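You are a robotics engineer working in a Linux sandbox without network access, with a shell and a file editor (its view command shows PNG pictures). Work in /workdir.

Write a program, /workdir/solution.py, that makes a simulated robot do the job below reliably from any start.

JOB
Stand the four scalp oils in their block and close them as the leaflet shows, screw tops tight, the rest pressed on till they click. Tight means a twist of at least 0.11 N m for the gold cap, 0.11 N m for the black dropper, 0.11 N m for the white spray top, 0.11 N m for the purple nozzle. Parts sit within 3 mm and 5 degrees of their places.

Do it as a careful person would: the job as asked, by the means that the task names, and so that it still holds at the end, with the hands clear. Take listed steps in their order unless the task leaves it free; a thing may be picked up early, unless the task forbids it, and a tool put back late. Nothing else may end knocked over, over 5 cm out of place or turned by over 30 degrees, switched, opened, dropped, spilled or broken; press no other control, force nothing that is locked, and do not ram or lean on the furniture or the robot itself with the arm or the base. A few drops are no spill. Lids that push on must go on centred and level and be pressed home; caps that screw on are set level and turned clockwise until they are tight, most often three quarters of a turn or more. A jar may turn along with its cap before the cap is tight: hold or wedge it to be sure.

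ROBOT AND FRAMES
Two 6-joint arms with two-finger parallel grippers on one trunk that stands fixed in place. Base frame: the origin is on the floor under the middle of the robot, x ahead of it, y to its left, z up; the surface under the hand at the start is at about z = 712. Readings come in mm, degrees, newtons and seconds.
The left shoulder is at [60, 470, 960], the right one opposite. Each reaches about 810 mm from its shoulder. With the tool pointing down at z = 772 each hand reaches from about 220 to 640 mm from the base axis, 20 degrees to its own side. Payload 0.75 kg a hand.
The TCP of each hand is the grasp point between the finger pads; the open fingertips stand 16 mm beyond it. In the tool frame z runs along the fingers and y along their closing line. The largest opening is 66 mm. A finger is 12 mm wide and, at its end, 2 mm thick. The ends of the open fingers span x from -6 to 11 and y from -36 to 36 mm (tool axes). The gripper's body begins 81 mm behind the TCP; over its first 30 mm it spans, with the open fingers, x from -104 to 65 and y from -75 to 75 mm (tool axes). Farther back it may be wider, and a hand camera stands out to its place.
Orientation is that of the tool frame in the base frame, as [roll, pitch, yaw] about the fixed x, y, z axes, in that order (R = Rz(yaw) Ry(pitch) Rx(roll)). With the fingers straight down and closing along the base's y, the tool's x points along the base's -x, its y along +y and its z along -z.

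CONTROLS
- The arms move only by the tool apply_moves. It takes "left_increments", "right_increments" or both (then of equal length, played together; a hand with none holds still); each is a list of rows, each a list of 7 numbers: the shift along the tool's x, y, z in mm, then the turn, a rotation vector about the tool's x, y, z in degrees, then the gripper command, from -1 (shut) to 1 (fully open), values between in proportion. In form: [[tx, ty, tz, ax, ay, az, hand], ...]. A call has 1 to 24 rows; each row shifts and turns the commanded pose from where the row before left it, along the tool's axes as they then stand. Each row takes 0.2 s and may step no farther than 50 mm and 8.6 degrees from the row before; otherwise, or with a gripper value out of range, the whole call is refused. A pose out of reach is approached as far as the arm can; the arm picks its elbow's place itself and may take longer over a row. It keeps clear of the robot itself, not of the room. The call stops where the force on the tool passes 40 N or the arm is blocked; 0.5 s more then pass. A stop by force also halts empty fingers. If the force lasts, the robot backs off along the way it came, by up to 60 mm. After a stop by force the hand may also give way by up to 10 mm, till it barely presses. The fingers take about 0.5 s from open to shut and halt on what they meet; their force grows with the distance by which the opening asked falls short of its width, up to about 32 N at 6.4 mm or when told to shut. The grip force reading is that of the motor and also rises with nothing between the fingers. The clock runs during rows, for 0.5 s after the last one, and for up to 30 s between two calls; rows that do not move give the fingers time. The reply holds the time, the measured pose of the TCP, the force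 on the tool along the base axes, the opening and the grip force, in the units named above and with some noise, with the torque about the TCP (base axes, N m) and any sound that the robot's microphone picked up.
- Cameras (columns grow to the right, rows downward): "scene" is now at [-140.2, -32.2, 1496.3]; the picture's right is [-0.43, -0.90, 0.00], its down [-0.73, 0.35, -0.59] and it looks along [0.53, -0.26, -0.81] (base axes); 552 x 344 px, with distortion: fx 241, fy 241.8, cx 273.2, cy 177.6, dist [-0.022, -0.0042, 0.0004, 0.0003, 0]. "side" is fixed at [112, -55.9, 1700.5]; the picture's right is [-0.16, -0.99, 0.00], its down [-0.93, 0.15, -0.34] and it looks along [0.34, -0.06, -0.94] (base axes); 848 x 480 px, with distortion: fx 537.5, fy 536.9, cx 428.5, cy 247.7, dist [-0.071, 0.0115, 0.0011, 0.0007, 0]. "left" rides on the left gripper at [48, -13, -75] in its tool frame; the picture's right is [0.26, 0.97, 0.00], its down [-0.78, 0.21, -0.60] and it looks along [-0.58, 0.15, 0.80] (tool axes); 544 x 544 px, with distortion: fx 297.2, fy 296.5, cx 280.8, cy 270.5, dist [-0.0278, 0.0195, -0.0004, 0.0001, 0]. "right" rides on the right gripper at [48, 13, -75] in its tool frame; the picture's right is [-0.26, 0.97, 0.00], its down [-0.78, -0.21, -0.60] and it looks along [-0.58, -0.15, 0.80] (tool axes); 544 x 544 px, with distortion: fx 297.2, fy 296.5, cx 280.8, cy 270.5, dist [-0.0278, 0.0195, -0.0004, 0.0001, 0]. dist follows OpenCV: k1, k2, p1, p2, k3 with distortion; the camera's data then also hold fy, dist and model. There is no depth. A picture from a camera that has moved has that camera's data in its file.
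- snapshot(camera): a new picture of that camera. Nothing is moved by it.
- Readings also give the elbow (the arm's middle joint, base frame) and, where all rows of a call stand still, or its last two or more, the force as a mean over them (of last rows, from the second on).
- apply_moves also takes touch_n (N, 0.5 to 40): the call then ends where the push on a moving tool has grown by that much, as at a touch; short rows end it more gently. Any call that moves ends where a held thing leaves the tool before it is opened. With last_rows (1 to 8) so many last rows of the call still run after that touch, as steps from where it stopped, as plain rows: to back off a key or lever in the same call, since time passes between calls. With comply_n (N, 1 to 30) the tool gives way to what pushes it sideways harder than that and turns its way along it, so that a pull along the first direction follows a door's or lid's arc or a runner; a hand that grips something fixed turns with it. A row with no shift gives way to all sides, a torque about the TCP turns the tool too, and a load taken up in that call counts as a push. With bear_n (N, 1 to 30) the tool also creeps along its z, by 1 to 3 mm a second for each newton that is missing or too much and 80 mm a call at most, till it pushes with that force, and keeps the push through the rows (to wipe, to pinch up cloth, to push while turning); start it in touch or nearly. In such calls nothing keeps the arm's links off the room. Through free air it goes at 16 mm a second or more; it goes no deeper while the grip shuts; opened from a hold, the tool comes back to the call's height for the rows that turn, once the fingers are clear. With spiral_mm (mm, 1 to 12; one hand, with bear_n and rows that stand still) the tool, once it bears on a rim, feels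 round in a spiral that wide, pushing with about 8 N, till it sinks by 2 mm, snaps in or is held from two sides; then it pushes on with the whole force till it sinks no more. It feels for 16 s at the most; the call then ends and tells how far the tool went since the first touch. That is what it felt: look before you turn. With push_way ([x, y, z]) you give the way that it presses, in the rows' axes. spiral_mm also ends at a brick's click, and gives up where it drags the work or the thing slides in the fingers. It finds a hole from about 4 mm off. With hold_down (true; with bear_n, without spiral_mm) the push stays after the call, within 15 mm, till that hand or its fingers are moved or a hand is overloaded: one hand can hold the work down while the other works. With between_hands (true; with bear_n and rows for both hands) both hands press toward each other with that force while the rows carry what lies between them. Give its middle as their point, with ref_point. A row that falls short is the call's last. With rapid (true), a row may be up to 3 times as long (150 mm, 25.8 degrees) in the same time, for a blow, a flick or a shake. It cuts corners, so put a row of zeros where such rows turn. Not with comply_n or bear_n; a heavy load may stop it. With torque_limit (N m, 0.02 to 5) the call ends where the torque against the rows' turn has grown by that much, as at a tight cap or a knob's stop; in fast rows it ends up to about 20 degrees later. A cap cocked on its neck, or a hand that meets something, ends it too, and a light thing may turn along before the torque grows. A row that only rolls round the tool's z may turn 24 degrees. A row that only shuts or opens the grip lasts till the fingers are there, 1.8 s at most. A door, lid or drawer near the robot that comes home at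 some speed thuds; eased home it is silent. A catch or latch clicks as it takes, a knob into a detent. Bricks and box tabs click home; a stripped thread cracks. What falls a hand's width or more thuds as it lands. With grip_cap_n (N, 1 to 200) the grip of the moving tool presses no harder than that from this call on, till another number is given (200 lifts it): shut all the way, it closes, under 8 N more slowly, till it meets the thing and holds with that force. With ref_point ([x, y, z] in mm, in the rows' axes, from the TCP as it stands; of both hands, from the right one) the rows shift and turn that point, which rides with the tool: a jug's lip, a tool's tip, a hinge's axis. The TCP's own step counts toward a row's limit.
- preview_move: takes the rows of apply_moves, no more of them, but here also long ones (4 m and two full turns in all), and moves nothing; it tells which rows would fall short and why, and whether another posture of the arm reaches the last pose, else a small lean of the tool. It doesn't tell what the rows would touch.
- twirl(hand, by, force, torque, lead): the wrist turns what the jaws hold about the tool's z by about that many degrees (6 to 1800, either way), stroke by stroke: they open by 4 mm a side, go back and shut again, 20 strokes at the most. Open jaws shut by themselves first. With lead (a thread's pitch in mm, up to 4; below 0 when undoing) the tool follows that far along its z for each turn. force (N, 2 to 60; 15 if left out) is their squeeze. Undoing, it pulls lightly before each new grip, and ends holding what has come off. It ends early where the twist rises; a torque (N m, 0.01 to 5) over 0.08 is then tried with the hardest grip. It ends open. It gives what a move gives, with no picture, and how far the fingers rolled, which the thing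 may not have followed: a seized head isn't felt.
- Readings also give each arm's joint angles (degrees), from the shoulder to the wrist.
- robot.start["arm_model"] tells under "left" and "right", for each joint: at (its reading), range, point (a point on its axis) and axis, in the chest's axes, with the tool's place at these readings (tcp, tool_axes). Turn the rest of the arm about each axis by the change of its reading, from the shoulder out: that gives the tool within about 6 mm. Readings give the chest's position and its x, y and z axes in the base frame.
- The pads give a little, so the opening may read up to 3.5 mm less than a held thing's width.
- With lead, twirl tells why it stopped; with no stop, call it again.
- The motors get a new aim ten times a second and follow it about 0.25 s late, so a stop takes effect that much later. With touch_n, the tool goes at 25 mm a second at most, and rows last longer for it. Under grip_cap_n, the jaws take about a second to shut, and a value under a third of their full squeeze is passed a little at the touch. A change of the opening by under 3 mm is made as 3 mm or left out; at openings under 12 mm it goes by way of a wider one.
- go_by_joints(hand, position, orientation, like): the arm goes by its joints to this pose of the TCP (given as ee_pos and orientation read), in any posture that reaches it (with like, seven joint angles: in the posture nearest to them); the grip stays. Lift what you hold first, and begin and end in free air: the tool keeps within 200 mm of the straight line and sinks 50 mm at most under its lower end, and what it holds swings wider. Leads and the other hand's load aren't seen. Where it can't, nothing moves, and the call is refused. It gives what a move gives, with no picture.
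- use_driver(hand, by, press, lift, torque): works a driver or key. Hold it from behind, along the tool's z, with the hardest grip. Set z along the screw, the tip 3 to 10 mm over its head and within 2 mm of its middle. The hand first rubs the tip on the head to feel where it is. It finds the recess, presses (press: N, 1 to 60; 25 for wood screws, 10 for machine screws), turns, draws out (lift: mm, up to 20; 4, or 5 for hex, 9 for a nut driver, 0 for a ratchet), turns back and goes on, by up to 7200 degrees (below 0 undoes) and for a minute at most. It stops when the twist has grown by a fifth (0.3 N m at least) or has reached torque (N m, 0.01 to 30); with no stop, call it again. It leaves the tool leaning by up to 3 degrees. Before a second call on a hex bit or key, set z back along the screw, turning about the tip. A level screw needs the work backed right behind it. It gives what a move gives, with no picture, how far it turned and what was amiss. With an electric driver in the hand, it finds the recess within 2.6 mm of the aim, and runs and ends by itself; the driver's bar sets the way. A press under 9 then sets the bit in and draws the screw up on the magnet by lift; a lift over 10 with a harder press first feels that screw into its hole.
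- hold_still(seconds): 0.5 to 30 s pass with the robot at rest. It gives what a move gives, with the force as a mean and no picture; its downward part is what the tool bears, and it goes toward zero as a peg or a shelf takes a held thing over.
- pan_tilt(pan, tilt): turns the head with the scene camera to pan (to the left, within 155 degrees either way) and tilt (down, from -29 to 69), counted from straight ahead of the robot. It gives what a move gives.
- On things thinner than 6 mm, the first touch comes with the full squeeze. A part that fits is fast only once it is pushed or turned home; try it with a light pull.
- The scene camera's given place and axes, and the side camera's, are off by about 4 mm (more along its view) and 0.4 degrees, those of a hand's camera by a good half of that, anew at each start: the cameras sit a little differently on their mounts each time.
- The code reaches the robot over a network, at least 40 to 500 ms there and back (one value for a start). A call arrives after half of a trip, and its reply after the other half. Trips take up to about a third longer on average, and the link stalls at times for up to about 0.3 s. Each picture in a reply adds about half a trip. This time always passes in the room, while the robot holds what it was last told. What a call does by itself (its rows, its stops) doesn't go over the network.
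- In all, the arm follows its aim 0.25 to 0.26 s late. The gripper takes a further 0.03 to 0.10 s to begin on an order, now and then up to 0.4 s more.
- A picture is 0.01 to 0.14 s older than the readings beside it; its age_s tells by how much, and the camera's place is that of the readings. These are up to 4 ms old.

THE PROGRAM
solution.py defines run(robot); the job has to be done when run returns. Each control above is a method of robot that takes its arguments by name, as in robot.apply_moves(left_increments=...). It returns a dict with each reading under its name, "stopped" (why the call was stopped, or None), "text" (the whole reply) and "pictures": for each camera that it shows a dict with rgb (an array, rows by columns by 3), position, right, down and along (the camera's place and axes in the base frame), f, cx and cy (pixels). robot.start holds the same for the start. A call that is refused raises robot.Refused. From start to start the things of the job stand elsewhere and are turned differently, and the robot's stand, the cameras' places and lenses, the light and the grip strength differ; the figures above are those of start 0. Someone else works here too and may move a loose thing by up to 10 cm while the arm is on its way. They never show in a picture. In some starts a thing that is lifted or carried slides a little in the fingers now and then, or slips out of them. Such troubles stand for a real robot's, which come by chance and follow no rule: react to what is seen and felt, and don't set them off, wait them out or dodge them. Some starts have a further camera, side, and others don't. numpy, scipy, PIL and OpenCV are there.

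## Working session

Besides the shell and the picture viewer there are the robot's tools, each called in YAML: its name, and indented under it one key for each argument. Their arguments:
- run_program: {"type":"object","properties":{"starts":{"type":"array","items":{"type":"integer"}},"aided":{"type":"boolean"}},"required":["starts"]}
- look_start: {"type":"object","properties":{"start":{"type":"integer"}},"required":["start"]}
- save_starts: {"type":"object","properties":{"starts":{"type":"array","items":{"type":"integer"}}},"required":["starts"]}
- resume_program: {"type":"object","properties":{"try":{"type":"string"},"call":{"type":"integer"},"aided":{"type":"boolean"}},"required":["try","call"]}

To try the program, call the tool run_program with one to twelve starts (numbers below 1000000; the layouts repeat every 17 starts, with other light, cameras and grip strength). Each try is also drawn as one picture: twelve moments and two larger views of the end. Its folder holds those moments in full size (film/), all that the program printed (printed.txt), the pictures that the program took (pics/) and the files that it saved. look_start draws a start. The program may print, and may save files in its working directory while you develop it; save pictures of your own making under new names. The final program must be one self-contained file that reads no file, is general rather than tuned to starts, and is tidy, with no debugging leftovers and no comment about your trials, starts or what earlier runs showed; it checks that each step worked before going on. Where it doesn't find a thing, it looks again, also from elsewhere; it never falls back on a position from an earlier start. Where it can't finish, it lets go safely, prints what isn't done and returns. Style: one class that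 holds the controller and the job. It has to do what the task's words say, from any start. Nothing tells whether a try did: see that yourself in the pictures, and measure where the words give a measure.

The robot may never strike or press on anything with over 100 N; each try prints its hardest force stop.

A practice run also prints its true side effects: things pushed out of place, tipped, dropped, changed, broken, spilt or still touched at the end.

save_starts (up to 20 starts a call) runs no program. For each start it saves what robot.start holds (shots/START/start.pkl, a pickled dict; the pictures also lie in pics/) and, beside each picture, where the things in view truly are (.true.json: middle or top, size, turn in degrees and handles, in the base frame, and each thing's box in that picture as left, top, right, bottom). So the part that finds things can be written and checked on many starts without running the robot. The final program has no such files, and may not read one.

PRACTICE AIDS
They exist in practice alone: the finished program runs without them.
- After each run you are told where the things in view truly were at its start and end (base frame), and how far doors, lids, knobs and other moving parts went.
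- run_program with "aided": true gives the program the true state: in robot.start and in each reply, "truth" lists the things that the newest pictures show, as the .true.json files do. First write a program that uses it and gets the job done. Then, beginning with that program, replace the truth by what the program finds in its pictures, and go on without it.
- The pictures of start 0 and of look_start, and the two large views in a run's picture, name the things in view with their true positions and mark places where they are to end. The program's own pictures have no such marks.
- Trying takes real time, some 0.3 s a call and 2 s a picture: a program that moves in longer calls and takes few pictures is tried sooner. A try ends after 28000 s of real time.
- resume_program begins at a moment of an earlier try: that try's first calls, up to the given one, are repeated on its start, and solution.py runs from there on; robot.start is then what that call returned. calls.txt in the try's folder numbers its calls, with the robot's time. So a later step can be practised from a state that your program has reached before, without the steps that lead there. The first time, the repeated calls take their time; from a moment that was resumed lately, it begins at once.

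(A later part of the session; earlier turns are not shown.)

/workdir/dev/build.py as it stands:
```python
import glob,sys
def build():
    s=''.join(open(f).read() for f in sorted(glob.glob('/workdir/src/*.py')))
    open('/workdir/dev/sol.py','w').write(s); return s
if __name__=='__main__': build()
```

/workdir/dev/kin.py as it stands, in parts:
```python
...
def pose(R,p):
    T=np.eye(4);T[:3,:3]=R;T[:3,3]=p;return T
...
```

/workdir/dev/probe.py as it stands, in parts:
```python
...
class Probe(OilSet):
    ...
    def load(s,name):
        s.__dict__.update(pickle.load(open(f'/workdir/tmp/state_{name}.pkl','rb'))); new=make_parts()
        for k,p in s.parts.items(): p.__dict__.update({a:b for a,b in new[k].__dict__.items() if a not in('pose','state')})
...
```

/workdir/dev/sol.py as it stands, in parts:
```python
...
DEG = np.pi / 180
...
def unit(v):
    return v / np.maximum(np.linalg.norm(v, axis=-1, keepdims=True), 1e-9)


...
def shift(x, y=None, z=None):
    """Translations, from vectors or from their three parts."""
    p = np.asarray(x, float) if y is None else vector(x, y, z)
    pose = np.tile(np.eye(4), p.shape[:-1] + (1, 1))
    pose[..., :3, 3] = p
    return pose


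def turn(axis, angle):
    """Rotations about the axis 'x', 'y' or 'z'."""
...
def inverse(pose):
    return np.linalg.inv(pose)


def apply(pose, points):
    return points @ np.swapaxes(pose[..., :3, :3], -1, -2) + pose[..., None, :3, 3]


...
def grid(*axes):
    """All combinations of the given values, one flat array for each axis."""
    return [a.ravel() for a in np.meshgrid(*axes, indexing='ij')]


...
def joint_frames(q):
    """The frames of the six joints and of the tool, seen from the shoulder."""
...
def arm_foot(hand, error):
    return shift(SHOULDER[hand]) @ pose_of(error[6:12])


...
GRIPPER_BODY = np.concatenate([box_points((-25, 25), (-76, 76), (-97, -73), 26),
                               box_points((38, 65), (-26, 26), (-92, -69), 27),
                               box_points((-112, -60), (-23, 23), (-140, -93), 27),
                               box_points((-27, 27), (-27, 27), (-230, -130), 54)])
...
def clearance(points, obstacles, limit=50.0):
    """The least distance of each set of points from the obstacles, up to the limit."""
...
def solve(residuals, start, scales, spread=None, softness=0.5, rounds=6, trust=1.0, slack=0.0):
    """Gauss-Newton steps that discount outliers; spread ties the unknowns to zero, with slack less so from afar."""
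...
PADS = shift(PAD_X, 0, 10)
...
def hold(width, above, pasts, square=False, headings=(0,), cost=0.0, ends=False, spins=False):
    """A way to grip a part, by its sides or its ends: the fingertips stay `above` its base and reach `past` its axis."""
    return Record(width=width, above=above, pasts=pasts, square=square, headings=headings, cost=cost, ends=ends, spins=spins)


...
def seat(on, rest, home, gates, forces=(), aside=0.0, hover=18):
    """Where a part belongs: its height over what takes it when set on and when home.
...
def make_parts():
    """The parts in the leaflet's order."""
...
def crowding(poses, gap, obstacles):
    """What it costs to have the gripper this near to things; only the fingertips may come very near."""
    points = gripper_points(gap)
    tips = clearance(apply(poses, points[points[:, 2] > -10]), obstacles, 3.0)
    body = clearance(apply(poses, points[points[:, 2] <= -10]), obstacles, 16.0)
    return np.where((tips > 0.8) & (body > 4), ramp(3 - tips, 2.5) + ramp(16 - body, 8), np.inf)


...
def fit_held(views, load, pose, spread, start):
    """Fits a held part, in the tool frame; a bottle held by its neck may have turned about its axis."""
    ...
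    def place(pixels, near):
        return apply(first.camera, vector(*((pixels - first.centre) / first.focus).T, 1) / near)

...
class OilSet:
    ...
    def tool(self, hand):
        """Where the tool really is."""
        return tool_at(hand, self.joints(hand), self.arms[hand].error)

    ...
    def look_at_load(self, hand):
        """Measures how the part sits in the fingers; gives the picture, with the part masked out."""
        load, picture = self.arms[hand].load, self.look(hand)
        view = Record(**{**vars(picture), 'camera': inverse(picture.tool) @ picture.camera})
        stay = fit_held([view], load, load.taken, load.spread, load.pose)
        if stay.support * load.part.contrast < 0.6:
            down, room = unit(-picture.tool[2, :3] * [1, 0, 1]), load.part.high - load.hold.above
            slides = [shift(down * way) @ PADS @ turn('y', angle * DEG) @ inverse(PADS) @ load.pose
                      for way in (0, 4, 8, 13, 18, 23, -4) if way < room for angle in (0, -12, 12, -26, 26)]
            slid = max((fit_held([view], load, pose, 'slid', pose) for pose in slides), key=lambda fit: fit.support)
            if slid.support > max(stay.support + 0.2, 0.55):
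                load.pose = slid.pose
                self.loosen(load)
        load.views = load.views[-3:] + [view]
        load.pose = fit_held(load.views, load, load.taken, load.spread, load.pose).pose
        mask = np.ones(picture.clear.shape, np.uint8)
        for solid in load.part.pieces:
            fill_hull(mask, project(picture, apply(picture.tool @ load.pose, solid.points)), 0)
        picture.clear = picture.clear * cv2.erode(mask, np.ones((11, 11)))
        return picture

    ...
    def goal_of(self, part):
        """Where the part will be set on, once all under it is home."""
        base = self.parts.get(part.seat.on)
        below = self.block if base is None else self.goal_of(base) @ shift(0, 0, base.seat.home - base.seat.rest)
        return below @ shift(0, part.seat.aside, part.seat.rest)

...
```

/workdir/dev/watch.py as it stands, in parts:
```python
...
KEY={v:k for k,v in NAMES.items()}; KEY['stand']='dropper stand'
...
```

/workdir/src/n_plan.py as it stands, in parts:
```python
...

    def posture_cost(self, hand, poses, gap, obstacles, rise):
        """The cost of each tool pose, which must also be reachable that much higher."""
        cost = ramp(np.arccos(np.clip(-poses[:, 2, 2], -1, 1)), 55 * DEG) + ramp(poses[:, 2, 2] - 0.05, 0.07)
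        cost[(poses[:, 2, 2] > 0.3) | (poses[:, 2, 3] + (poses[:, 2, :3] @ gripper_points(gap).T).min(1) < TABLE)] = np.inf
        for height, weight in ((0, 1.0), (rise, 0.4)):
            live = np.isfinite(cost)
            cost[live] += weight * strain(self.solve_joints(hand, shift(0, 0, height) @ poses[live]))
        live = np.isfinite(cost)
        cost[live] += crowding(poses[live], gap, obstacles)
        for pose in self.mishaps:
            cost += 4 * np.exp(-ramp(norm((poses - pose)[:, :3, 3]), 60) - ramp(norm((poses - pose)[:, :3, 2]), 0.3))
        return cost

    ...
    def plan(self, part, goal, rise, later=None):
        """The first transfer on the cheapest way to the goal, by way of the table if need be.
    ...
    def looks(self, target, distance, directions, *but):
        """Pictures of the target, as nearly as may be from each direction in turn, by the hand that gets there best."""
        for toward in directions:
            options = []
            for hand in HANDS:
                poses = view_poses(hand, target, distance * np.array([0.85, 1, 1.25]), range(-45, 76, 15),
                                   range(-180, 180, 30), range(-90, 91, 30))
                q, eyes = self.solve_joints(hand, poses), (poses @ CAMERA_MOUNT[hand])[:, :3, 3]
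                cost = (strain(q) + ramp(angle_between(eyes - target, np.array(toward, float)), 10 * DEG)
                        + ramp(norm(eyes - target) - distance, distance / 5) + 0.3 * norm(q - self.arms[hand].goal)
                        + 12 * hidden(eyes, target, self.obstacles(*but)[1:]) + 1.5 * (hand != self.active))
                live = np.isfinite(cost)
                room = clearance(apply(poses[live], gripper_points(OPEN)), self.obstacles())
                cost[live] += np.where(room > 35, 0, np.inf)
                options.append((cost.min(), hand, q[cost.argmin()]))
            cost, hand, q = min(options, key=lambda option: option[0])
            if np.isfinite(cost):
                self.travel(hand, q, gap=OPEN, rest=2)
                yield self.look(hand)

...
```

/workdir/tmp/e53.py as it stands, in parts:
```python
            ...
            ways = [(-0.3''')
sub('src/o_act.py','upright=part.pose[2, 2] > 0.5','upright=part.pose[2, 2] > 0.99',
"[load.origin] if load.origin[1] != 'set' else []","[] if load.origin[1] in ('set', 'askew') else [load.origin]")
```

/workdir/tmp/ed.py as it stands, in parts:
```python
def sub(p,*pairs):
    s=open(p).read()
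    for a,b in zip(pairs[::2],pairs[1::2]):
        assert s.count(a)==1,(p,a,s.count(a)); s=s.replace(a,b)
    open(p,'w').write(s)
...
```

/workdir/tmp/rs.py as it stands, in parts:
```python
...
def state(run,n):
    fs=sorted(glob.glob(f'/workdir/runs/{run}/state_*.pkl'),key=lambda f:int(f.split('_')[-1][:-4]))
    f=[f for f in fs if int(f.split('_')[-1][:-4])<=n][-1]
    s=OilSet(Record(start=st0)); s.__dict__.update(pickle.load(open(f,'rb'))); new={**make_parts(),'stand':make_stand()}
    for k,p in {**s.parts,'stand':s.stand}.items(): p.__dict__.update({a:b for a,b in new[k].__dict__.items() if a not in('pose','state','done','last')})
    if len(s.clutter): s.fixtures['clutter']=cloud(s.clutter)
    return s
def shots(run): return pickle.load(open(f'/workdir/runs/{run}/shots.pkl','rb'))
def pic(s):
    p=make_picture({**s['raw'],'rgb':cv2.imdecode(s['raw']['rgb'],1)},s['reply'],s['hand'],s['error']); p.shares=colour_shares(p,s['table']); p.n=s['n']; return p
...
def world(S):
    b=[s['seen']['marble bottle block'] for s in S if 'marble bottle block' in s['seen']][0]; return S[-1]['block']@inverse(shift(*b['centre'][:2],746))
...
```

```bash
cd /workdir; cat > tmp/x1.py <<'E'
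exec(open('/workdir/tmp/rs.py').read())
np.set_printoptions(precision=2,suppress=True)
S=shots('053_start176')
s=[a for a in S if a['n']==903][0]
p=pic(s); print(p.tool); q=p.joints
F=joint_frames(q+s['error'][:6])
for f in F: print((arm_foot('right',s['error'])@f)[:3,3])
print(s['load'][1])
print({k:(v['centre'],v['size'] if 'size' in v else '') for k,v in s['seen'].items()})
print(s['block'])
cv2.imwrite('tmp/a.png',cv2.imdecode(s['raw']['rgb'],1)[...,::-1])
O=state('053_start176',885)
for k,pp in {**O.parts,'stand':O.stand}.items(): print(k,pp.state,pp.pose[:3,3])
E
python3 tmp/x1.py; ls runs/053_start176/film
```

```text
[[  -0.12    0.99   -0.06  313.72]
 [   0.75    0.13    0.64 -310.61]
 [   0.65    0.03   -0.76  851.43]
 [   0.      0.      0.      1.  ]]
[  59.94 -468.81  959.15]
[  59.94 -468.81  959.15]
[ 155.81 -457.38 1249.36]
[ 155.81 -457.38 1249.36]
[ 326.63 -439.57 1003.38]
[ 326.63 -439.57 1003.38]
[ 313.64 -310.72  851.29]
[[-0.32 -0.55  0.77 -3.3 ]
 [ 0.87 -0.5  -0.   -0.  ]
 [ 0.38  0.67  0.64  0.91]
 [ 0.    0.    0.    1.  ]]
{'brown square bottle': ([496.0, 136.0, 760.0], [27.0, 27.0, 80.0]), 'blue square bottle': ([496.0, 75.0, 760.0], [34.0, 34.0, 80.0]), 'green square bottle': ([496.0, 10.0, 768.0], [38.0, 38.0, 96.0]), 'pink square bottle': ([496.0, -56.0, 770.0], [42.0, 42.0, 100.0]), 'roller ball plug': ([496.0, 136.0, 803.0], [16.0, 16.0, 22.0]), 'gold cap': ([496.0, 136.0, 803.0], [26.0, 25.0, 32.0]), 'black dropper': ([496.0, 75.0, 782.0], [26.0, 25.0, 98.0]), 'white spray top': ([496.0, 10.0, 787.0], [28.0, 27.0, 105.0]), 'clear spray cover': ([317.0, -299.0, 848.0], [24.0, 23.0, 25.0]), 'purple nozzle': ([631.0, -88.0, 723.0], [30.0, 29.0, 48.0]), 'red tip cap': ([384.0, 106.0, 719.0], [14.0, 13.0, 21.0]), 'brass leg': ([346.0, -550.0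, 765.0], [14.0, 14.0, 89.0]), 'dropper stand': ([493.0, -199.0, 752.0], [170.0, 80.0, 80.0]), 'leg block': ([346.0, -525.0, 722.0], [200.0, 50.0, 20.0])}
[[  1.    -0.     0.   492.65]
 [  0.     1.     0.    37.47]
 [  0.     0.     1.   746.  ]
 [  0.     0.     0.     1.  ]]
brown set [492.54 133.47 720.  ]
blue set [492.61  71.47 720.  ]
green set [492.69   7.47 720.  ]
pink set [492.76 -58.53 720.  ]
plug set [492.54 133.47 800.  ]
gold set [492.54 133.47 787.  ]
dropper set [492.61  71.47 787.  ]
spray set [492.69   7.47 803.5 ]
cover standing [ 316.97 -173.85  736.17]
nozzle lying [ 646.91 -100.57  731.05]
tip lying [390.51 101.05 719.39]
stand standing [ 489.73 -201.56  711.99]
00_0s.png
01_61s.png
02_156s.png
03_252s.png
04_507s.png
05_776s.png
06_1062s.png
07_1313s.png
08_1794s.png
09_2204s.png
10_2856s.png
11_3164s.png
```

View /workdir/runs/053_start176/film.png

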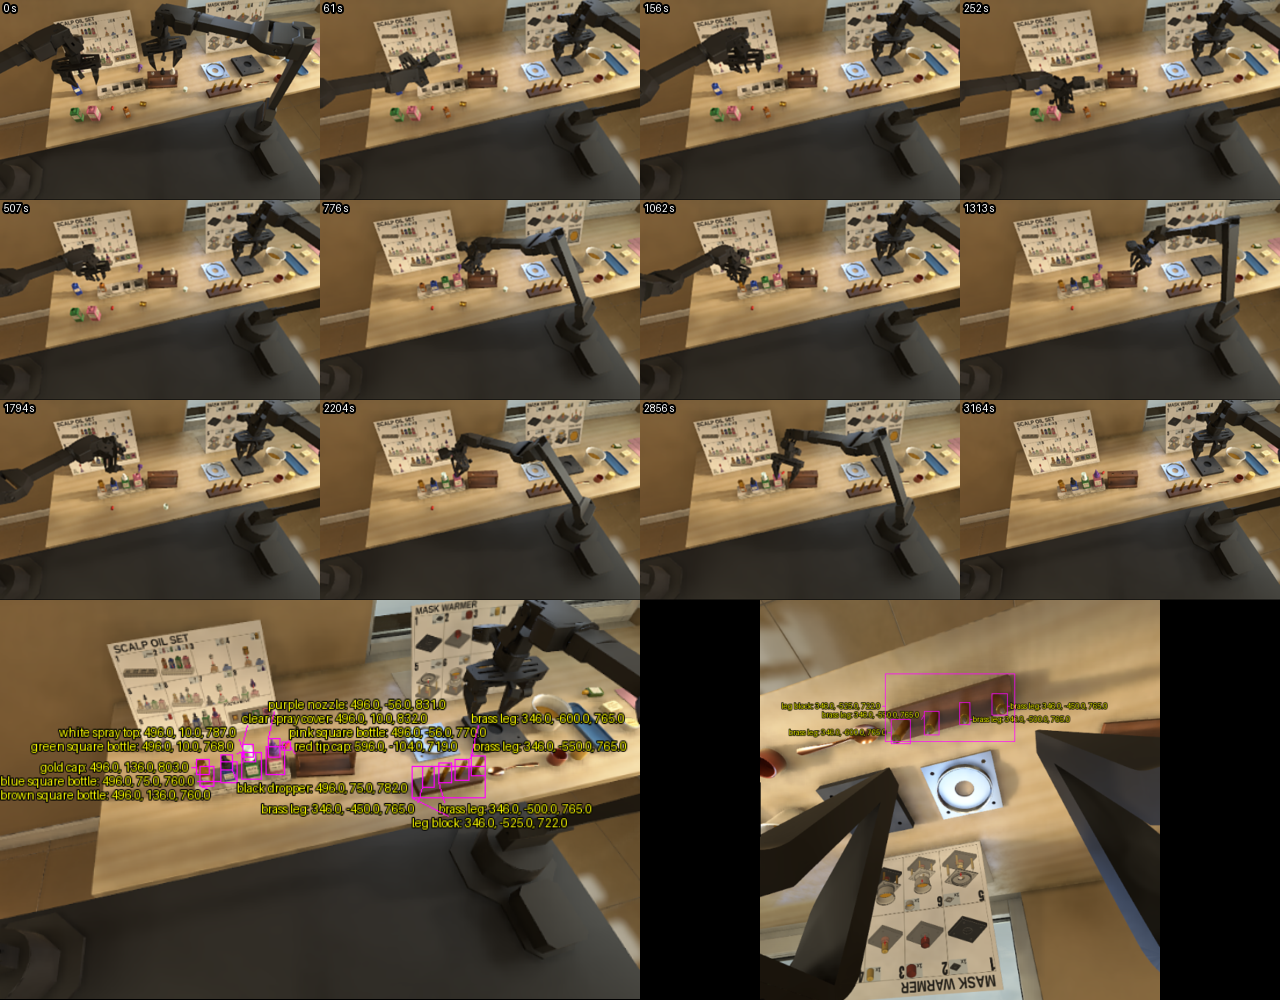

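```bash
cd /workdir; cat > tmp/x1.py <<'E'
exec(open('/workdir/tmp/rs.py').read())
import matplotlib; 
E
python3 -c "import matplotlib" 2>&1; cat > tmp/x1.py <<'E'
exec(open('/workdir/tmp/rs.py').read())
np.set_printoptions(precision=2,suppress=True)
run='053_start176'
fs=sorted(int(f.split('_')[-1][:-4]) for f in glob.glob(f'/workdir/runs/{run}/state_*.pkl')); print(fs)
ims=[]
for n in (fs[2],885,fs[-1]):
    O=state(run,n); C=O.clutter; print(n,len(C))
    im=np.zeros((600,1400,3),np.uint8)
    for p in C[np.argsort(C[:,2])]:
        c=cv2.applyColorMap(np.uint8([[np.clip((p[2]-712)*2,0,255)]]),cv2.COLORMAP_JET)[0,0].tolist()
        cv2.circle(im,(int(700-p[1]),int(800-p[0])),1,c,-1)
    ims.append(im)
    m=(abs(C[:,0]-343)<25)&(C[:,1]<-420)&(C[:,1]>-620); print(np.histogram(C[m,2],np.arange(712,830,10))[0])
    for y in (-452,-502,-552,-602):
        print(y,[round(float(clearance(np.array([[[343,y,z]]]),[O.fixtures['clutter']])[0])) for z in (740,760,780,800,810)])
cv2.imwrite('tmp/a.png',np.vstack(ims[:2]))
E
python3 tmp/x1.py; grep -n "def surface_points" -A45 src/*.py | cut -d- -f3- 
```

```text
Traceback (most recent call last):
  File "<string>", line 1, in <module>
    import matplotlib
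ModuleNotFoundError: No module named 'matplotlib'
[45, 169, 213, 258, 315, 369, 437, 570, 674, 796, 812, 885, 916, 986, 1057, 1176, 1191, 1258, 1260, 1326, 1328, 1394, 1396, 1462, 1464, 1530, 1532, 1598, 1600, 1666]
213 11058
[ 0 53 39  0  0  0  8  5  7  1  0]
-452 [0, 21, 35, 50, 50]
-502 [16, 26, 39, 43, 46]
-552 [17, 16, 0, 8, 16]
-602 [21, 30, 41, 43, 46]
885 8882
[ 0 44 43 11 16 11 18 25 28 19  2]
-452 [33, 43, 50, 48, 49]
-502 [0, 17, 16, -8, 0]
-552 [0, -8, -8, 0, 3]
-602 [0, -8, -8, -8, -8]
1666 9812
[ 0 55 71  5 13 16 26 14 19  8  0]
-452 [-8, 8, -8, 8, 16]
-502 [8, -8, -8, 16, 24]
-552 [6, -8, -8, 0, 3]
-602 [26, 8, -8, -8, 0]
src/e_finding.py:316:def surface_points(pictures):
    """Points on whatever has a pattern or an edge, by stereo from pictures taken a few centimetres apart."""
    first, levels = pictures[0], np.linspace(1 / 1000, 1 / 110, 90)
    greys = [p.lab[..., 0] - cv2.GaussianBlur(p.lab[..., 0], (0, 0), 4) + 1e3 * (1 - p.clear) * (p is not first)
             for p in pictures]
    corners = np.float32([(0, 0), (500, 0), (0, 500), (500, 500)])

    def place(pixels, near):
        return apply(first.camera, vector(*((pixels - first.centre) / first.focus).T, 1) / near)

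    def mismatch(picture, grey, near):
        warp = cv2.getPerspectiveTransform(corners, np.float32(project(picture, place(corners, near))))
        moved = cv2.warpPerspective(grey, warp, grey.shape[::-1], flags=cv2.INTER_LINEAR | cv2.WARP_INVERSE_MAP,
                                    borderValue=1e3)
        return cv2.blur(np.minimum(np.abs(moved - greys[0]), 99), (9, 9))[::4, ::4]

    costs = np.array([sum(mismatch(p, grey, near) for p, grey in zip(pictures[1:], greys[1:])) for near in levels])
    best = np.clip(costs.argmin(0), 1, len(costs) - 2)
    before, least, after, farther = (np.take_along_axis(costs, np.maximum(best + d, 0)[None], 0)[0] for d in (-1, 0, 1, -8))
    rival = np.where(np.abs(np.arange(len(costs))[:, None, None] - best) > 3, costs, np.inf).min(0)
    sure = (rival > 2 * least + 0.5) & (farther < 40) & (cv2.erode(first.clear, np.ones((9, 9)))[::4, ::4] > 0)
    best = best + np.clip(0.5 * (before - after) / (np.maximum(before, after) - least + 1e-6), -0.5, 0.5)
    return place(np.argwhere(sure)[:, ::-1] * 4, np.interp(best[sure], np.arange(len(costs)), levels)[:, None])
```

View /workdir/tmp/a.png

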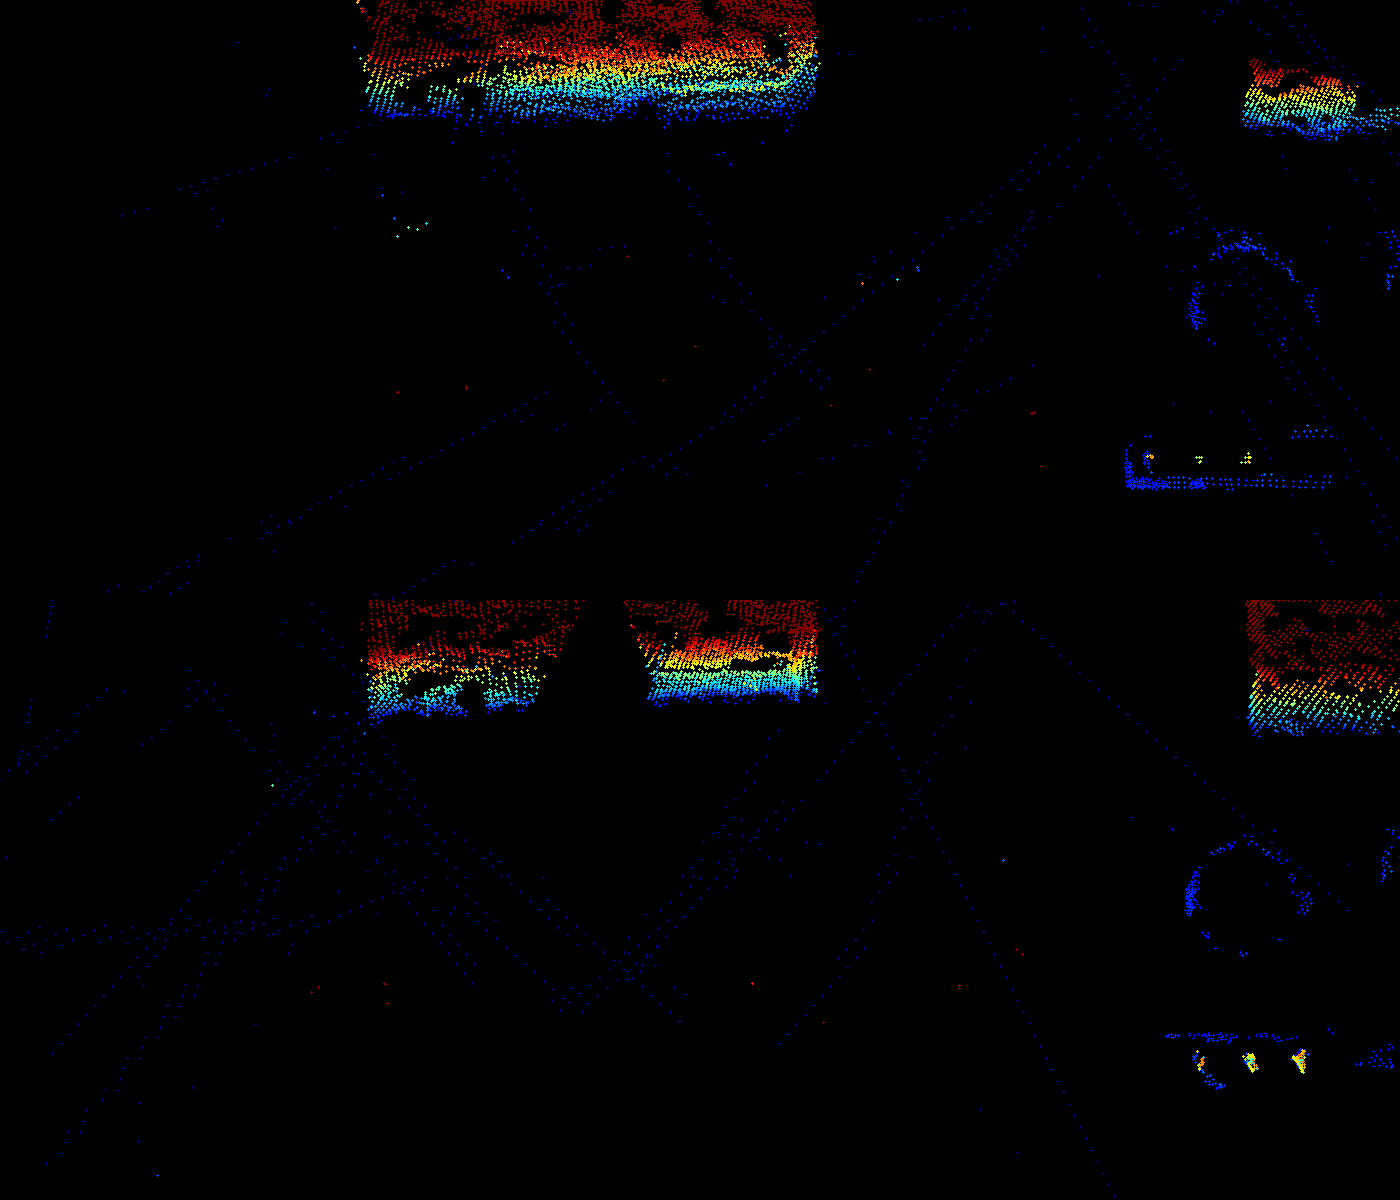

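```bash
cd /workdir; ls shots | tr '\n' ' '; cat > tmp/x1.py <<'E'
import json,glob,numpy as np
mine=('square bottle','roller ball','gold cap','black dropper','spray','purple nozzle','red tip','marble bottle','dropper stand')
for n in range(17):
    T={}
    for f in glob.glob(f'/workdir/shots/{n}/pics/*.true.json'):
        d=json.load(open(f)); d=d if isinstance(d,list) else d.get('things',d)
        for t in d: T[(t['name'],tuple(t.get('centre',t.get('top',[0,0,0]))))]=t
    b=[t for t in T.values() if 'marble' in t['name']][0]['centre']
    lo=min(t['centre'][1] for t in T.values() if any(m in t['name'] for m in mine))
    st=[t for t in T.values() if 'dropper stand' in t['name']][0]['centre']
    o=sorted([t for t in T.values() if not any(m in t['name'] for m in mine) and 'centre' in t],key=lambda t:-t['centre'][1])
    print(n,b[:2],'stand',st[:2],'lo',lo,[(t['name'][:12],[round(v) for v in t['centre']],round(t['size'][2])) for t in o[:4]])
E
python3 tmp/x1.py
```

```text
0 1 10 11 12 13 14 15 16 2 3 4 5 6 7 8 9 0 [546.0, -10.0] stand [557.0, -268.0] lo -442.0 [('brass leg', [396, -500, 765], 89), ('brass leg', [396, -550, 765], 89), ('brass leg', [396, -600, 765], 89)]
1 [496.0, 90.0] stand [544.0, -163.0] lo -218.0 [('brass leg', [346, -400, 765], 89), ('brass leg', [346, -450, 765], 89)]
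2 [446.0, 140.0] stand [464.0, -101.0] lo -240.0 [('leaflet', [727, 128, 845], 265), ('brass leg', [296, -350, 765], 89), ('brass leg', [296, -400, 765], 89)]Traceback (most recent call last):
  File "/workdir/tmp/x1.py", line 8, in <module>
    b=[t for t in T.values() if 'marble' in t['name']][0]['centre']
      ~~~~~~~~~~~~~~~~~~~~~~~~~~~~~~~~~~~~~~~~~~~~~~~~^^^
IndexError: list index out of range
```

```bash
cd /workdir; cat > tmp/x1.py <<'E'
import json,glob,numpy as np,pickle,collections
mine=('square bottle','roller ball','gold cap','black dropper','spray','purple nozzle','red tip','marble bottle','dropper stand','leaflet')
done=set()
for run in sorted(glob.glob('/workdir/runs/0[34]*_start*'))[::-1]:
    n=int(run.split('start')[-1])%17
    if n in done or not glob.glob(run+'/shots.pkl'): continue
    S=pickle.load(open(run+'/shots.pkl','rb'))
    if len(S)<60: continue
    done.add(n); T={}
    for s in S[:60]:
        for k,t in s['seen'].items(): T[(k,tuple(t['centre']))]=t
    b=np.array([t for t in T.values() if 'marble' in t['name']][0]['centre'])*[1,1,0]
    lo=min(t['centre'][1] for t in T.values() if any(m in t['name'] for m in mine))-b[1]
    st=[t for t in T.values() if 'dropper stand' in t['name']][0]['centre']-b
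    o=sorted([t for t in T.values() if not any(m in t['name'] for m in mine) and 'centre' in t],key=lambda t:-t['centre'][1])
    print(n,b[:2],'stand',st[:2],'lo',lo,[(t['name'][:12],[round(v) for v in t['centre']-b],round(t['size'][2])) for t in o[:5]])
E
python3 tmp/x1.py
```

```text
1 [496.  90.] stand [  48. -253.] lo -308.0 [('brass leg', [-150, -490, 765], 89), ('brass leg', [-150, -540, 765], 89), ('leg block', [-150, -565, 722], 20), ('warming plat', [10, -585, 721], 18), ('brass leg', [-150, -590, 765], 89)]
0 [546. -10.] stand [  11. -258.] lo -432.0 [('brass leg', [-150, -490, 765], 89), ('brass leg', [-150, -540, 765], 89), ('leg block', [-150, -565, 722], 20), ('warming plat', [10, -585, 721], 18), ('brass leg', [-150, -590, 765], 89)]
16 [496. -10.] stand [  -5. -275.] lo -329.0 [('brass leg', [-150, -490, 765], 89), ('brass leg', [-150, -540, 765], 89), ('leg block', [-150, -565, 722], 20), ('warming plat', [10, -585, 721], 18), ('brass leg', [-150, -590, 765], 89)]
15 [496. -60.] stand [   8. -256.] lo -328.0 [('brass leg', [-150, -490, 765], 89), ('brass leg', [-150, -540, 765], 89), ('leg block', [-150, -565, 722], 20), ('warming plat', [10, -585, 721], 18), ('brass leg', [-150, -590, 765], 89)]
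14 [446. 140.] stand [ -23. -306.] lo -359.0 [('brass leg', [-150, -490, 765], 89), ('brass leg', [-150, -540, 765], 89), ('leg block', [-150, -565, 722], 20), ('warming plat', [10, -585, 721], 18), ('brass leg', [-150, -590, 765], 89)]
13 [446. -10.] stand [  61. -256.] lo -311.0 [('brass leg', [-150, -490, 765], 89), ('brass leg', [-150, -540, 765], 89), ('leg block', [-150, -565, 722], 20), ('warming plat', [10, -585, 721], 18), ('brass leg', [-150, -590, 765], 89)]
12 [446. 140.] stand [  95. -241.] lo -296.0 [('brass leg', [-150, -490, 765], 89), ('brass leg', [-150, -540, 765], 89), ('leg block', [-150, -565, 722], 20), ('warming plat', [10, -585, 721], 18), ('brass leg', [-150, -590, 765], 89)]
11 [446. -10.] stand [ -17. -282.] lo -336.0 [('brass leg', [-150, -490, 765], 89), ('brass leg', [-150, -540, 765], 89), ('leg block', [-150, -565, 722], 20), ('warming plat', [10, -585, 721], 18), ('brass leg', [-150, -590, 765], 89)]
10 [446.  90.] stand [ 103. -261.] lo -364.0 [('brass leg', [-150, -490, 765], 89), ('brass leg', [-150, -540, 765], 89), ('leg block', [-150, -565, 722], 20), ('warming plat', [10, -585, 721], 18), ('brass leg', [-150, -590, 765], 89)]
9 [446. 190.] stand [  56. -255.] lo -368.0 [('brass leg', [-150, -490, 765], 89), ('brass leg', [-150, -540, 765], 89), ('leg block', [-150, -565, 722], 20), ('warming plat', [10, -585, 721], 18), ('brass leg', [-150, -590, 765], 89)]
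2 [446. 140.] stand [  18. -241.] lo -380.0 [('brass leg', [-150, -490, 765], 89), ('brass leg', [-150, -540, 765], 89), ('leg block', [-150, -565, 722], 20), ('warming plat', [10, -585, 721], 18), ('brass leg', [-150, -590, 765], 89)]
8 [446.  90.] stand [  60. -252.] lo -417.0 [('brass leg', [-150, -490, 765], 89), ('brass leg', [-150, -540, 765], 89), ('leg block', [-150, -565, 722], 20), ('warming plat', [10, -585, 721], 18), ('brass leg', [-150, -590, 765], 89)]
7 [446. 140.] stand [ -36. -243.] lo -298.0 [('brass leg', [-150, -490, 765], 89), ('brass leg', [-150, -540, 765], 89), ('leg block', [-150, -565, 722], 20), ('warming plat', [10, -585, 721], 18), ('brass leg', [-150, -590, 765], 89)]
6 [496.  40.] stand [  -2. -239.] lo -351.0 [('brass leg', [-150, -490, 765], 89), ('brass leg', [-150, -540, 765], 89), ('leg block', [-150, -565, 722], 20), ('warming plat', [10, -585, 721], 18), ('brass leg', [-150, -590, 765], 89)]
5 [446.  90.] stand [ -24. -286.] lo -351.0 [('brass leg', [-150, -490, 765], 89), ('brass leg', [-150, -540, 765], 89), ('leg block', [-150, -565, 722], 20), ('warming plat', [10, -585, 721], 18), ('brass leg', [-150, -590, 765], 89)]
4 [496.  90.] stand [  50. -276.] lo -338.0 [('brass leg', [-150, -490, 765], 89), ('brass leg', [-150, -540, 765], 89), ('leg block', [-150, -565, 722], 20), ('warming plat', [10, -585, 721], 18), ('brass leg', [-150, -590, 765], 89)]
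3 [446. 190.] stand [  97. -253.] lo -404.0 [('brass leg', [-150, -490, 765], 89), ('brass leg', [-150, -540, 765], 89), ('leg block', [-150, -565, 722], 20), ('warming plat', [10, -585, 721], 18), ('brass leg', [-150, -590, 765], 89)]
```

```bash
cd /workdir; grep -n "def crowding" -B12 -A14 src/*.py | cut -d- -f3-; cat tmp/s2.py; cat tmp/ed.py; sed -n 75,112p src/n_plan.py
```

```text
    return (np.maximum(value, 0) / scale) ** 2


def strain(q):
    """What a posture costs: near its limits, stretched out or with a straight wrist the arm is less exact.

    The reserve between the working limits and the joints' stops is a last resort."""
    room = joint_room(q)
    cost = ramp(10 * DEG - room, 7 * DEG) + ramp(60 * DEG - q[..., 2], 16 * DEG) + ramp(35 * DEG - q[..., 4], 16 * DEG)
    return np.where(room > 0, cost, np.where(room > -JOINT_RESERVE, cost + 25 - 2 * room / DEG, np.inf))


src/d_parts.py:182:def crowding(poses, gap, obstacles):
    """What it costs to have the gripper this near to things; only the fingertips may come very near."""
    points = gripper_points(gap)
    tips = clearance(apply(poses, points[points[:, 2] > -10]), obstacles, 3.0)
    body = clearance(apply(poses, points[points[:, 2] <= -10]), obstacles, 16.0)
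    return np.where((tips > 0.8) & (body > 4), ramp(3 - tips, 2.5) + ramp(16 - body, 8), np.inf)


def in_fingers(pose, grasp):
    """A part's pose in the tool frame once the closing pads have centred it and squared it up."""
    wanted = inverse(grasp)
    slip = step_of(pose @ grasp) * [1, 0, 1, 0, 1, 0]
    return pose_of(slip) @ wanted
# how a wider slide search would act on the saved in-hand pictures
import sys; sys.path.insert(0,'/workdir/dev')
from watch import *
parts=make_parts()
for f in sorted(glob.glob('/workdir/runs/0[345]*/shots.pkl'))[int(sys.argv[1])::2]:
    run=f.split('/')[-2]
    if int(run[:3])<33: continue
    S=pickle.load(open(f,'rb')); blk=[s['seen']['marble bottle block'] for s in S if 'marble bottle block' in s['seen']][0]; prev=None; n=0
    for s in S:
        if not s['load']: prev=None; continue
        k,pose,taken=s['load']; first=prev!=k; prev=k
        if not first or KEY[k] not in s['seen']: continue
        part=parts[k]; part.state='held'
        raw={**s['raw'],'rgb':cv2.imdecode(s['raw']['rgb'],1)}; p=make_picture(raw,s['reply'],s['hand'],s['error']); p.shares=colour_shares(p,s['table'])
        gap=s['reply'][s['hand']+'_finger_gap']; hold=min(part.holds,key=lambda h:abs(h.width-gap-1))
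        view=Record(**{**vars(p),'camera':inverse(p.tool)@p.camera}); load=Record(part=part,hold=hold)
        stay=fit_held([view],load,taken,'held',pose); n+=1
        W=s['block']@inverse(shift(*blk['centre'][:2],746))
        err=lambda T:((inverse(W)@p.tool@T@[0,0,(part.low+part.high)/2,1])[:3]-s['seen'][KEY[k]]['centre']).round(1)
        if stay.support<0.6/part.contrast:
            down=unit(-p.tool[2,:3]*[1,0,1])
            R=[(fit_held([view],load,T,'slid',T),way,a) for way in (0,4,8,13,18,23,-4) if way<part.high-hold.above for a in (0,-12,12,-26,26) for T in [shift(down*way)@PADS@turn('y',a*DEG)@inverse(PADS)@pose]]
            b,way,a=max(R,key=lambda r:r[0].support)
            if b.support>max(stay.support+.2,.55): print(run,s['n'],k,'old' if stay.support<.7 and way<14 else 'NEW','%.2f>%.2f'%(stay.support,b.support),way,a,err(stay.pose),err(b.pose),flush=True)
    print('#',n,file=sys.stderr)

def sub(p,*pairs):
    s=open(p).read()
    for a,b in zip(pairs[::2],pairs[1::2]):
        assert s.count(a)==1,(p,a,s.count(a)); s=s.replace(a,b)
    open(p,'w').write(s)
def cut(p,a,b,new):
    s=open(p).read(); i=s.index(a); j=s.index(b,i) if b else len(s); open(p,'w').write(s[:i]+new+s[j:])
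                costs, copies = np.concatenate([costs, more[0]]), np.concatenate([copies, more[1]])
        steps = np.array([(cost + costs + extra).min((1, 2)) for cost in costs])
        if later:
            steps[0, 1] = np.inf
        left = np.where(np.arange(len(places)) == 1, 0, np.inf)
        for _ in range(2):
            left = np.minimum(left, (steps + left).min(1))
        to = 1 + (steps[0] + left)[1:].argmin()
        if not np.isfinite(steps[0, to] + left[to]):
            self.forget(part)
            raise Failed(f'no way was found to move the {part.name}')
        h, k = np.unravel_index((costs[0] + costs[to] + extra).argmin(), costs[0].shape)
        grasp = grasps[k].poses[copies[0, h, k]]
        return Record(hand=HANDS[h], hold=grasps[k].hold, lean=grasps[k].lean, grasp=grasp, state=states[to],
                      place=places[to] @ grasps[k].poses[copies[to, h, k]] @ inverse(grasp), cost=steps[0, to] + left[to])

    def reach_cost(self, part, obstacles):
        """What the easiest grasp of the part costs among these obstacles."""
        grasps = grasps_of(part)
        return (self.grasp_costs(part, grasps, [part.pose], 45, obstacles)[0] + [g.cost for g in grasps]).min()

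    def rise_of(self, part):
        """How far the part must be lifted to come free."""
        return 15 - part.low if part.state in ('racked', 'set') and part.low < -20 else 45

    # ------------------------------------------------------------ going places

    def carried_points(self, hand):
        arm = self.arms[hand]
        points = gripper_points(arm.gap if arm.load is None else arm.load.hold.width)
        return points if arm.load is None else np.r_[points, apply(arm.load.pose, arm.load.part.points)]

    def keep_upright(self, hand, goals):
        """Turns the tool about the wrist so that the bottle in it stays upright."""
        arm = self.arms[hand]
        poses = tool_at(hand, goals, arm.error) @ shift(0, 0, -HAND_LENGTH)
        axes = poses[:, :3, :3] @ arm.load.pose[:3, 2]
        righting = Rotation.from_rotvec(unit(np.cross(axes, UP)) * angle_between(axes, UP)[:, None])
```

```bash
cd /workdir; python3 - <<'E'
exec(open('tmp/ed.py').read())
sub('src/n_plan.py','''    def posture_cost(self, hand, poses, gap, obstacles, rise):''','''    def trespass(self, poses):
        """The cost of dipping the gripper's body into the next workplace, whose thin things the map may miss."""
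        body = apply(inverse(self.block) @ poses, GRIPPER_BODY)
        depth = np.where(body[..., 1] < -460, 80 - body[..., 2], 0).max(-1)
        return np.where(depth > 0, 5 + depth / 15, 0)

    def posture_cost(self, hand, poses, gap, obstacles, rise):''',
'''cost[live] += crowding(poses[live], gap, obstacles)''','''cost[live] += crowding(poses[live], gap, obstacles) + self.trespass(poses[live])''',
'''cost[live] += np.where(room > 35, 0, np.inf)''','''cost[live] += np.where(room > 35, self.trespass(poses[live]), np.inf)''')
E
python3 dev/build.py; cat > tmp/x1.py <<'E'
exec(open('/workdir/tmp/rs.py').read())
np.set_printoptions(precision=2,suppress=True)
O=state('053_start176',885); p=O.parts['cover']; t=time.time()
m=O.plan(p,O.goal_of(p),p.seat.rise); print(m.hand,m.lean/DEG,m.state,m.place[:3,3],m.cost,time.time()-t, O.trespass(m.place@m.grasp))
S=shots('053_start180'); parts=make_parts()
for s in S:
    if not(278<=s['n']<=286) or not s['load']: continue
    k,pose,taken=s['load']; part=parts[k]; part.state='held'; p=pic(s)
    gap=s['reply'][s['hand']+'_finger_gap']; hold=min(part.holds,key=lambda h:abs(h.width-gap-1))
    view=Record(**{**vars(p),'camera':inverse(p.tool)@p.camera}); load=Record(part=part,hold=hold)
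    W=world(S); err=lambda T:((inverse(W)@p.tool@T@[0,0,(part.low+part.high)/2,1])[:3]-s['seen'][KEY[k]]['centre']).round(1)
    stay=fit_held([view],load,taken,'held',pose); print(s['n'],k,hold.above,part.high,stay.support,err(stay.pose))
    down=unit(-p.tool[2,:3]*[1,0,1])
    R=[(fit_held([view],load,T,'slid',T),way,a) for way in (0,4,8,13,18,23,27,-4) for a in (0,-12,12,-26,26) for T in [shift(down*way)@PADS@turn('y',a*DEG)@inverse(PADS)@pose]]
    for b,way,a in sorted(R,key=lambda r:-r[0].support)[:8]: print('  ',way,a,'%.2f %.2f'%(b.support,b.sight),err(b.pose),'tilt %.0f'%(np.arccos((p.tool@b.pose)[2,2])/DEG),s['seen'][KEY[k]]['tilt'])
    if s['n']==280: cv2.imwrite('tmp/a.png',p.rgb[...,::-1])
E
python3 tmp/x1.py;  grep -n -E "^(27[5-9]|28[0-9]|29[0-9])/" runs/053_start180/log.txt | cut -c1-160
```

```text
right -130.0 lying [ 309.06 -113.57  724.  ] 10.786909596077471 1.8097648620605469 0.0
280 brown 42 80.0 0.4205804391114791 [-1.8  0.6 20.7]
   18 -12 0.97 1.00 [-3.9  0.2  0.9] tilt 12 0
   13 -12 0.95 1.00 [-3.5  0.4  1.6] tilt 12 0
   18 0 0.88 1.00 [-0.2  0.3 -0.7] tilt 1 0
   23 0 0.79 1.00 [-0.9  0.2 -2.3] tilt 1 0
   23 -12 0.78 1.00 [-3.   0.2 -1.1] tilt 14 0
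   18 -26 0.73 1.00 [-5.7  0.4  1.1] tilt 28 0
   23 -26 0.72 1.00 [-2.9  0.4 -0.2] tilt 26 0
   27 0 0.71 1.00 [-1.8  0.1 -4.3] tilt 1 0
282 brown 42 80.0 0.9382690214856563 [-4.   0.4  1.4]
   0 12 0.95 1.00 [-0.4  0.5 -0.3] tilt 1 0
   -4 12 0.95 1.00 [-0.1  0.5  0.2] tilt 1 0
   -4 0 0.94 1.00 [-3.8  0.4  1.6] tilt 11 0
   0 0 0.91 1.00 [-4.1  0.4  1.1] tilt 11 0
   4 0 0.88 1.00 [-4.6  0.3  0. ] tilt 11 0
   4 12 0.86 1.00 [-0.2  0.4 -0.8] tilt 1 0
   8 -26 0.82 1.00 [-13.4   0.1  -1.3] tilt 34 0
   4 -26 0.78 1.00 [-10.6   0.2   0.6] tilt 30 0
284 brown 42 80.0 0.8926340373029812 [-3.9 -0.1  0.7]
   0 12 0.91 1.00 [-0.2 -0.1 -0.8] tilt 1 0
   -4 12 0.90 1.00 [-0.  -0.1 -0.5] tilt 1 0
   0 0 0.90 1.00 [-4.  -0.2  0.5] tilt 11 0
   -4 0 0.89 1.00 [-3.8 -0.1  0.8] tilt 11 0
   4 -26 0.87 1.00 [-11.8  -0.3  -0.2] tilt 33 0
   8 -26 0.86 1.00 [-13.1  -0.3  -1.6] tilt 34 0
   4 0 0.75 1.00 [-4.6 -0.3 -0.8] tilt 11 0
   -4 -26 0.73 1.00 [-15.7  -0.    6.4] tilt 35 0
285 brown 42 80.0 0.8828490176670497 [-3.8 -0.2  0.9]
   -4 12 0.91 1.00 [ 0.1 -0.2 -0.3] tilt 1 0
   0 12 0.91 1.00 [-0.1 -0.2 -0.7] tilt 1 0
   -4 0 0.90 1.00 [-3.6 -0.2  1.1] tilt 12 0
   0 0 0.88 1.00 [-3.8 -0.2  0.8] tilt 11 0
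   8 -26 0.84 1.00 [-11.7  -0.4  -1.9] tilt 31 0
   4 -26 0.83 1.00 [-10.9  -0.4  -0.2] tilt 31 0
   4 0 0.79 1.00 [-4.5 -0.4 -0.4] tilt 11 0
   -4 -26 0.74 1.00 [-15.7  -0.2   6.4] tilt 35 0
79:276/616 SLIDE brown 21.4
80:278/620 picked gap 26.0 32.5
81:280/624   loosen
82:280/624   load s0.93 [-0.2  0.4  0.1]  err [-4.1  0.1  0.6] tilt 12/0 
83:282/626   load s0.91 [-0.2  0.4  0.1]  err [-4.1  0.4  1.2] tilt 11/0 
84:284/629   load s0.90 [-0.2  0.4  0.1]  err [-4.  -0.1  0.5] tilt 11/0 
85:285/629   load s0.90 [-0.2  0.4  0.1]  err [-3.9 -0.3  0.6] tilt 11/0 
86:285/629   seat brown [-0.6 -0.2 -0.7]
87:290/638   load s1.00 [-0.2  0.3  0.2]  err [-3.9  0.1  0.5] tilt 0/12 
88:290/638   seat brown [-0.5 -0.2 -0.7]
89:293/642     sink False 23.8:[ 1.2 -0.2 25.5]
90:294/648     feel False 22.2 [ 1.2 -0.2 25.5] [ 0.  -0.5 25.1]
91:294/648   loosen
92:296/649   load s0.98 [-0.1  0.   0.2]  err [-3.8  0.2  0.1] tilt 0/12 
93:296/649   seat brown [-0.5 -0.2 -0.5]
```

```bash
cd /workdir; nproc; sed -e "s/b,way,a=max(R,key=lambda r:r\[0\].support)/b,way,a=max(R,key=lambda r:r[0].support); c,w2,a2=max(R,key=lambda r:r[0].support-abs(r[2])\/120)/" -e "s/err(stay.pose),err(b.pose),flush/err(stay.pose),err(b.pose),*(('DIFF %.2f'%c.support,w2,a2,err(c.pose)) if c is not b else ()),flush/" tmp/s2.py > tmp/s3.py; (timeout 570 python3 tmp/s3.py 0 > tmp/s3_0.txt 2>/dev/null &  timeout 570 python3 tmp/s3.py 1 > tmp/s3_1.txt 2>/dev/null; wait); cat tmp/s3_?.txt | wc -l; grep -h DIFF tmp/s3_?.txt | cut -c1-200; tail -qn1 tmp/s3_?.txt
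```

```text
2
44
036_start86 699 cover old 0.67>1.22 4 -12 [ 2.3  2.6 -0.4] [1.3 0.7 0.2] DIFF 1.19 4 0 [1.3 0.7 0.2]
038_start95 564 gold old 0.56>0.83 0 12 [-1.2 -1.4 -0.4] [-0.4 -0.3  0.3] DIFF 0.81 0 0 [-0.5 -0.4  0.2]
053_start177 279 green NEW 0.59>1.36 23 12 [ 0.4  0.3 19.7] [ 0.4  0.3 -0.2] DIFF 1.31 23 0 [ 0.3  0.3 -0.1]
053_start177 863 cover old 0.39>1.26 -4 12 [-0.5 -0.7 -5.3] [0.1 0.2 0.1] DIFF 1.22 -4 0 [ 0.2  0.4 -0. ]
034_start69 414 gold old 0.67>0.91 0 -26 [ 1.6  2.3 -0.9] [0.4 1.  0.2] DIFF 0.89 0 12 [ 1.2  1.8 -0.8]
035_start81 908 nozzle old 0.38>0.76 4 -26 [ 0.1  0.8 -1.6] [ 0.1  0.2 -0.3] DIFF 0.72 0 0 [0.1 0.1 0. ]
053_start180 280 brown NEW 0.42>0.97 18 -12 [-1.8  0.6 20.7] [-3.9  0.2  0.9] DIFF 0.88 18 0 [-0.2  0.3 -0.7]
053_start181 501 green NEW 0.50>1.18 18 0 [ 0.1 -1.6 19.5] [-0.1 -0.5  0.6]
053_start180 712 gold old 0.55>0.86 0 0 [-0.5 -2.  -1.5] [ 0.7 -0.2 -0.3]
```

```bash
cd /workdir; python3 - <<'E'
exec(open('tmp/ed.py').read())
sub('src/o_act.py','''            slides = [shift(down * way) @ PADS @ turn('y', angle * DEG) @ inverse(PADS) @ load.pose
                      for way in (0, 4, 8, 13, 18, 23, -4) if way < room for angle in (0, -12, 12, -26, 26)]
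            slid = max((fit_held([view], load, pose, 'slid', pose) for pose in slides), key=lambda fit: fit.support)
''','''            ways, angles = grid([way for way in (0, 4, 8, 13, 18, 23, -4) if way < room], (0, -12, 12, -26, 26))
            slides = shift(down * ways[:, None]) @ PADS @ turn('y', angles * DEG) @ inverse(PADS) @ load.pose
            fits = [fit_held([view], load, pose, 'slid', pose) for pose in slides]
            slid = fits[np.argmax([fit.support for fit in fits] - np.abs(angles) / 120)]
''')
E
python3 dev/build.py; cp dev/sol.py solution.py; cp dev/sol.py tmp/final_e.py; rm -rf tmp/src_e; cp -r src tmp/src_e; cat > tmp/x1.py <<'E'
exec(open('/workdir/tmp/rs.py').read())
np.set_printoptions(precision=2,suppress=True)
# look_at_load offline on the slid brown bottle
S=shots('053_start180'); O=state('053_start180',280); s=[a for a in S if a['n']==280][0]; p=pic(s); part=O.parts['brown']; part.state='held'
hold=[h for h in part.holds if h.above==42][0]; k,pose,taken=s['load']
O.arms[s['hand']].load=Record(part=part,hold=hold,pose=pose,taken=taken,views=[],spread='held'); O.look=lambda h:p
O.look_at_load(s['hand']); T=O.arms[s['hand']].load.pose; print((inverse(world(S))@p.tool@T@[0,0,40,1])[:3]-s['seen'][KEY[k]]['centre'],np.arccos((p.tool@T)[2,2])/DEG)
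# does the trespass cost change any plans?
import itertools
for run in sorted(glob.glob('/workdir/runs/05[23]_*')):
    run=run.split('/')[-1]; fs=sorted(int(f.split('_')[-1][:-4]) for f in glob.glob(f'/workdir/runs/{run}/state_*.pkl')); O=state(run,fs[1]); out=[]
    for k,p in O.parts.items():
        if p.pose is None or np.linalg.solve(O.block,p.pose)[1,3]>-150: continue
        def f():
            pose,st=p.pose,p.state
            try: m=O.plan(p,O.goal_of(p),p.seat.rise); return (m.hand,round(m.lean/DEG),m.state,round(float(m.cost),1))
            except Failed: p.pose,p.state=pose,st; return None
        a=f(); O.trespass=lambda P:0; b=f(); del O.trespass
        out.append(k if a==b else (k,a,b))
    print(run,out,flush=True)
E
timeout 570 python3 tmp/x1.py
```

```text
[-0.41  0.15 -1.16] 0.7987769996616761
052_start170 ['plug', 'gold', 'dropper', 'spray', ('nozzle', ('right', 110, 'lying', 10.7), ('right', -75, 'set', 7.8)), 'tip']
052_start171 ['plug', 'dropper', 'spray', 'cover']
052_start172 ['plug', 'gold', 'dropper', 'spray', ('nozzle', ('right', -75, 'set', 7.9), ('right', -65, 'set', 7.5)), ('tip', ('right', 105, 'lying', 11.5), ('right', -105, 'lying', 11.3))]
052_start173 ['plug', 'gold', 'dropper', ('spray', ('right', 55, 'set', 9.0), ('right', -55, 'set', 8.8)), 'cover', 'tip']
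052_start174 ['plug', 'dropper', 'spray', 'nozzle']
052_start175 ['plug', 'dropper', 'spray', 'nozzle', 'tip']
053_start176 ['plug', 'dropper', 'spray', 'cover']
053_start177 ['plug', 'dropper', 'spray', 'cover', 'nozzle', 'tip']
053_start178 ['plug', ('gold', ('right', 100, 'lying', 9.8), ('right', -100, 'lying', 9.8)), 'dropper', 'spray', 'cover', 'nozzle']
053_start179 ['plug', 'dropper', 'spray', 'tip']
053_start180 ['dropper', 'spray', 'cover', 'nozzle', 'tip']
053_start181 ['plug', 'gold', 'dropper', 'spray']
```

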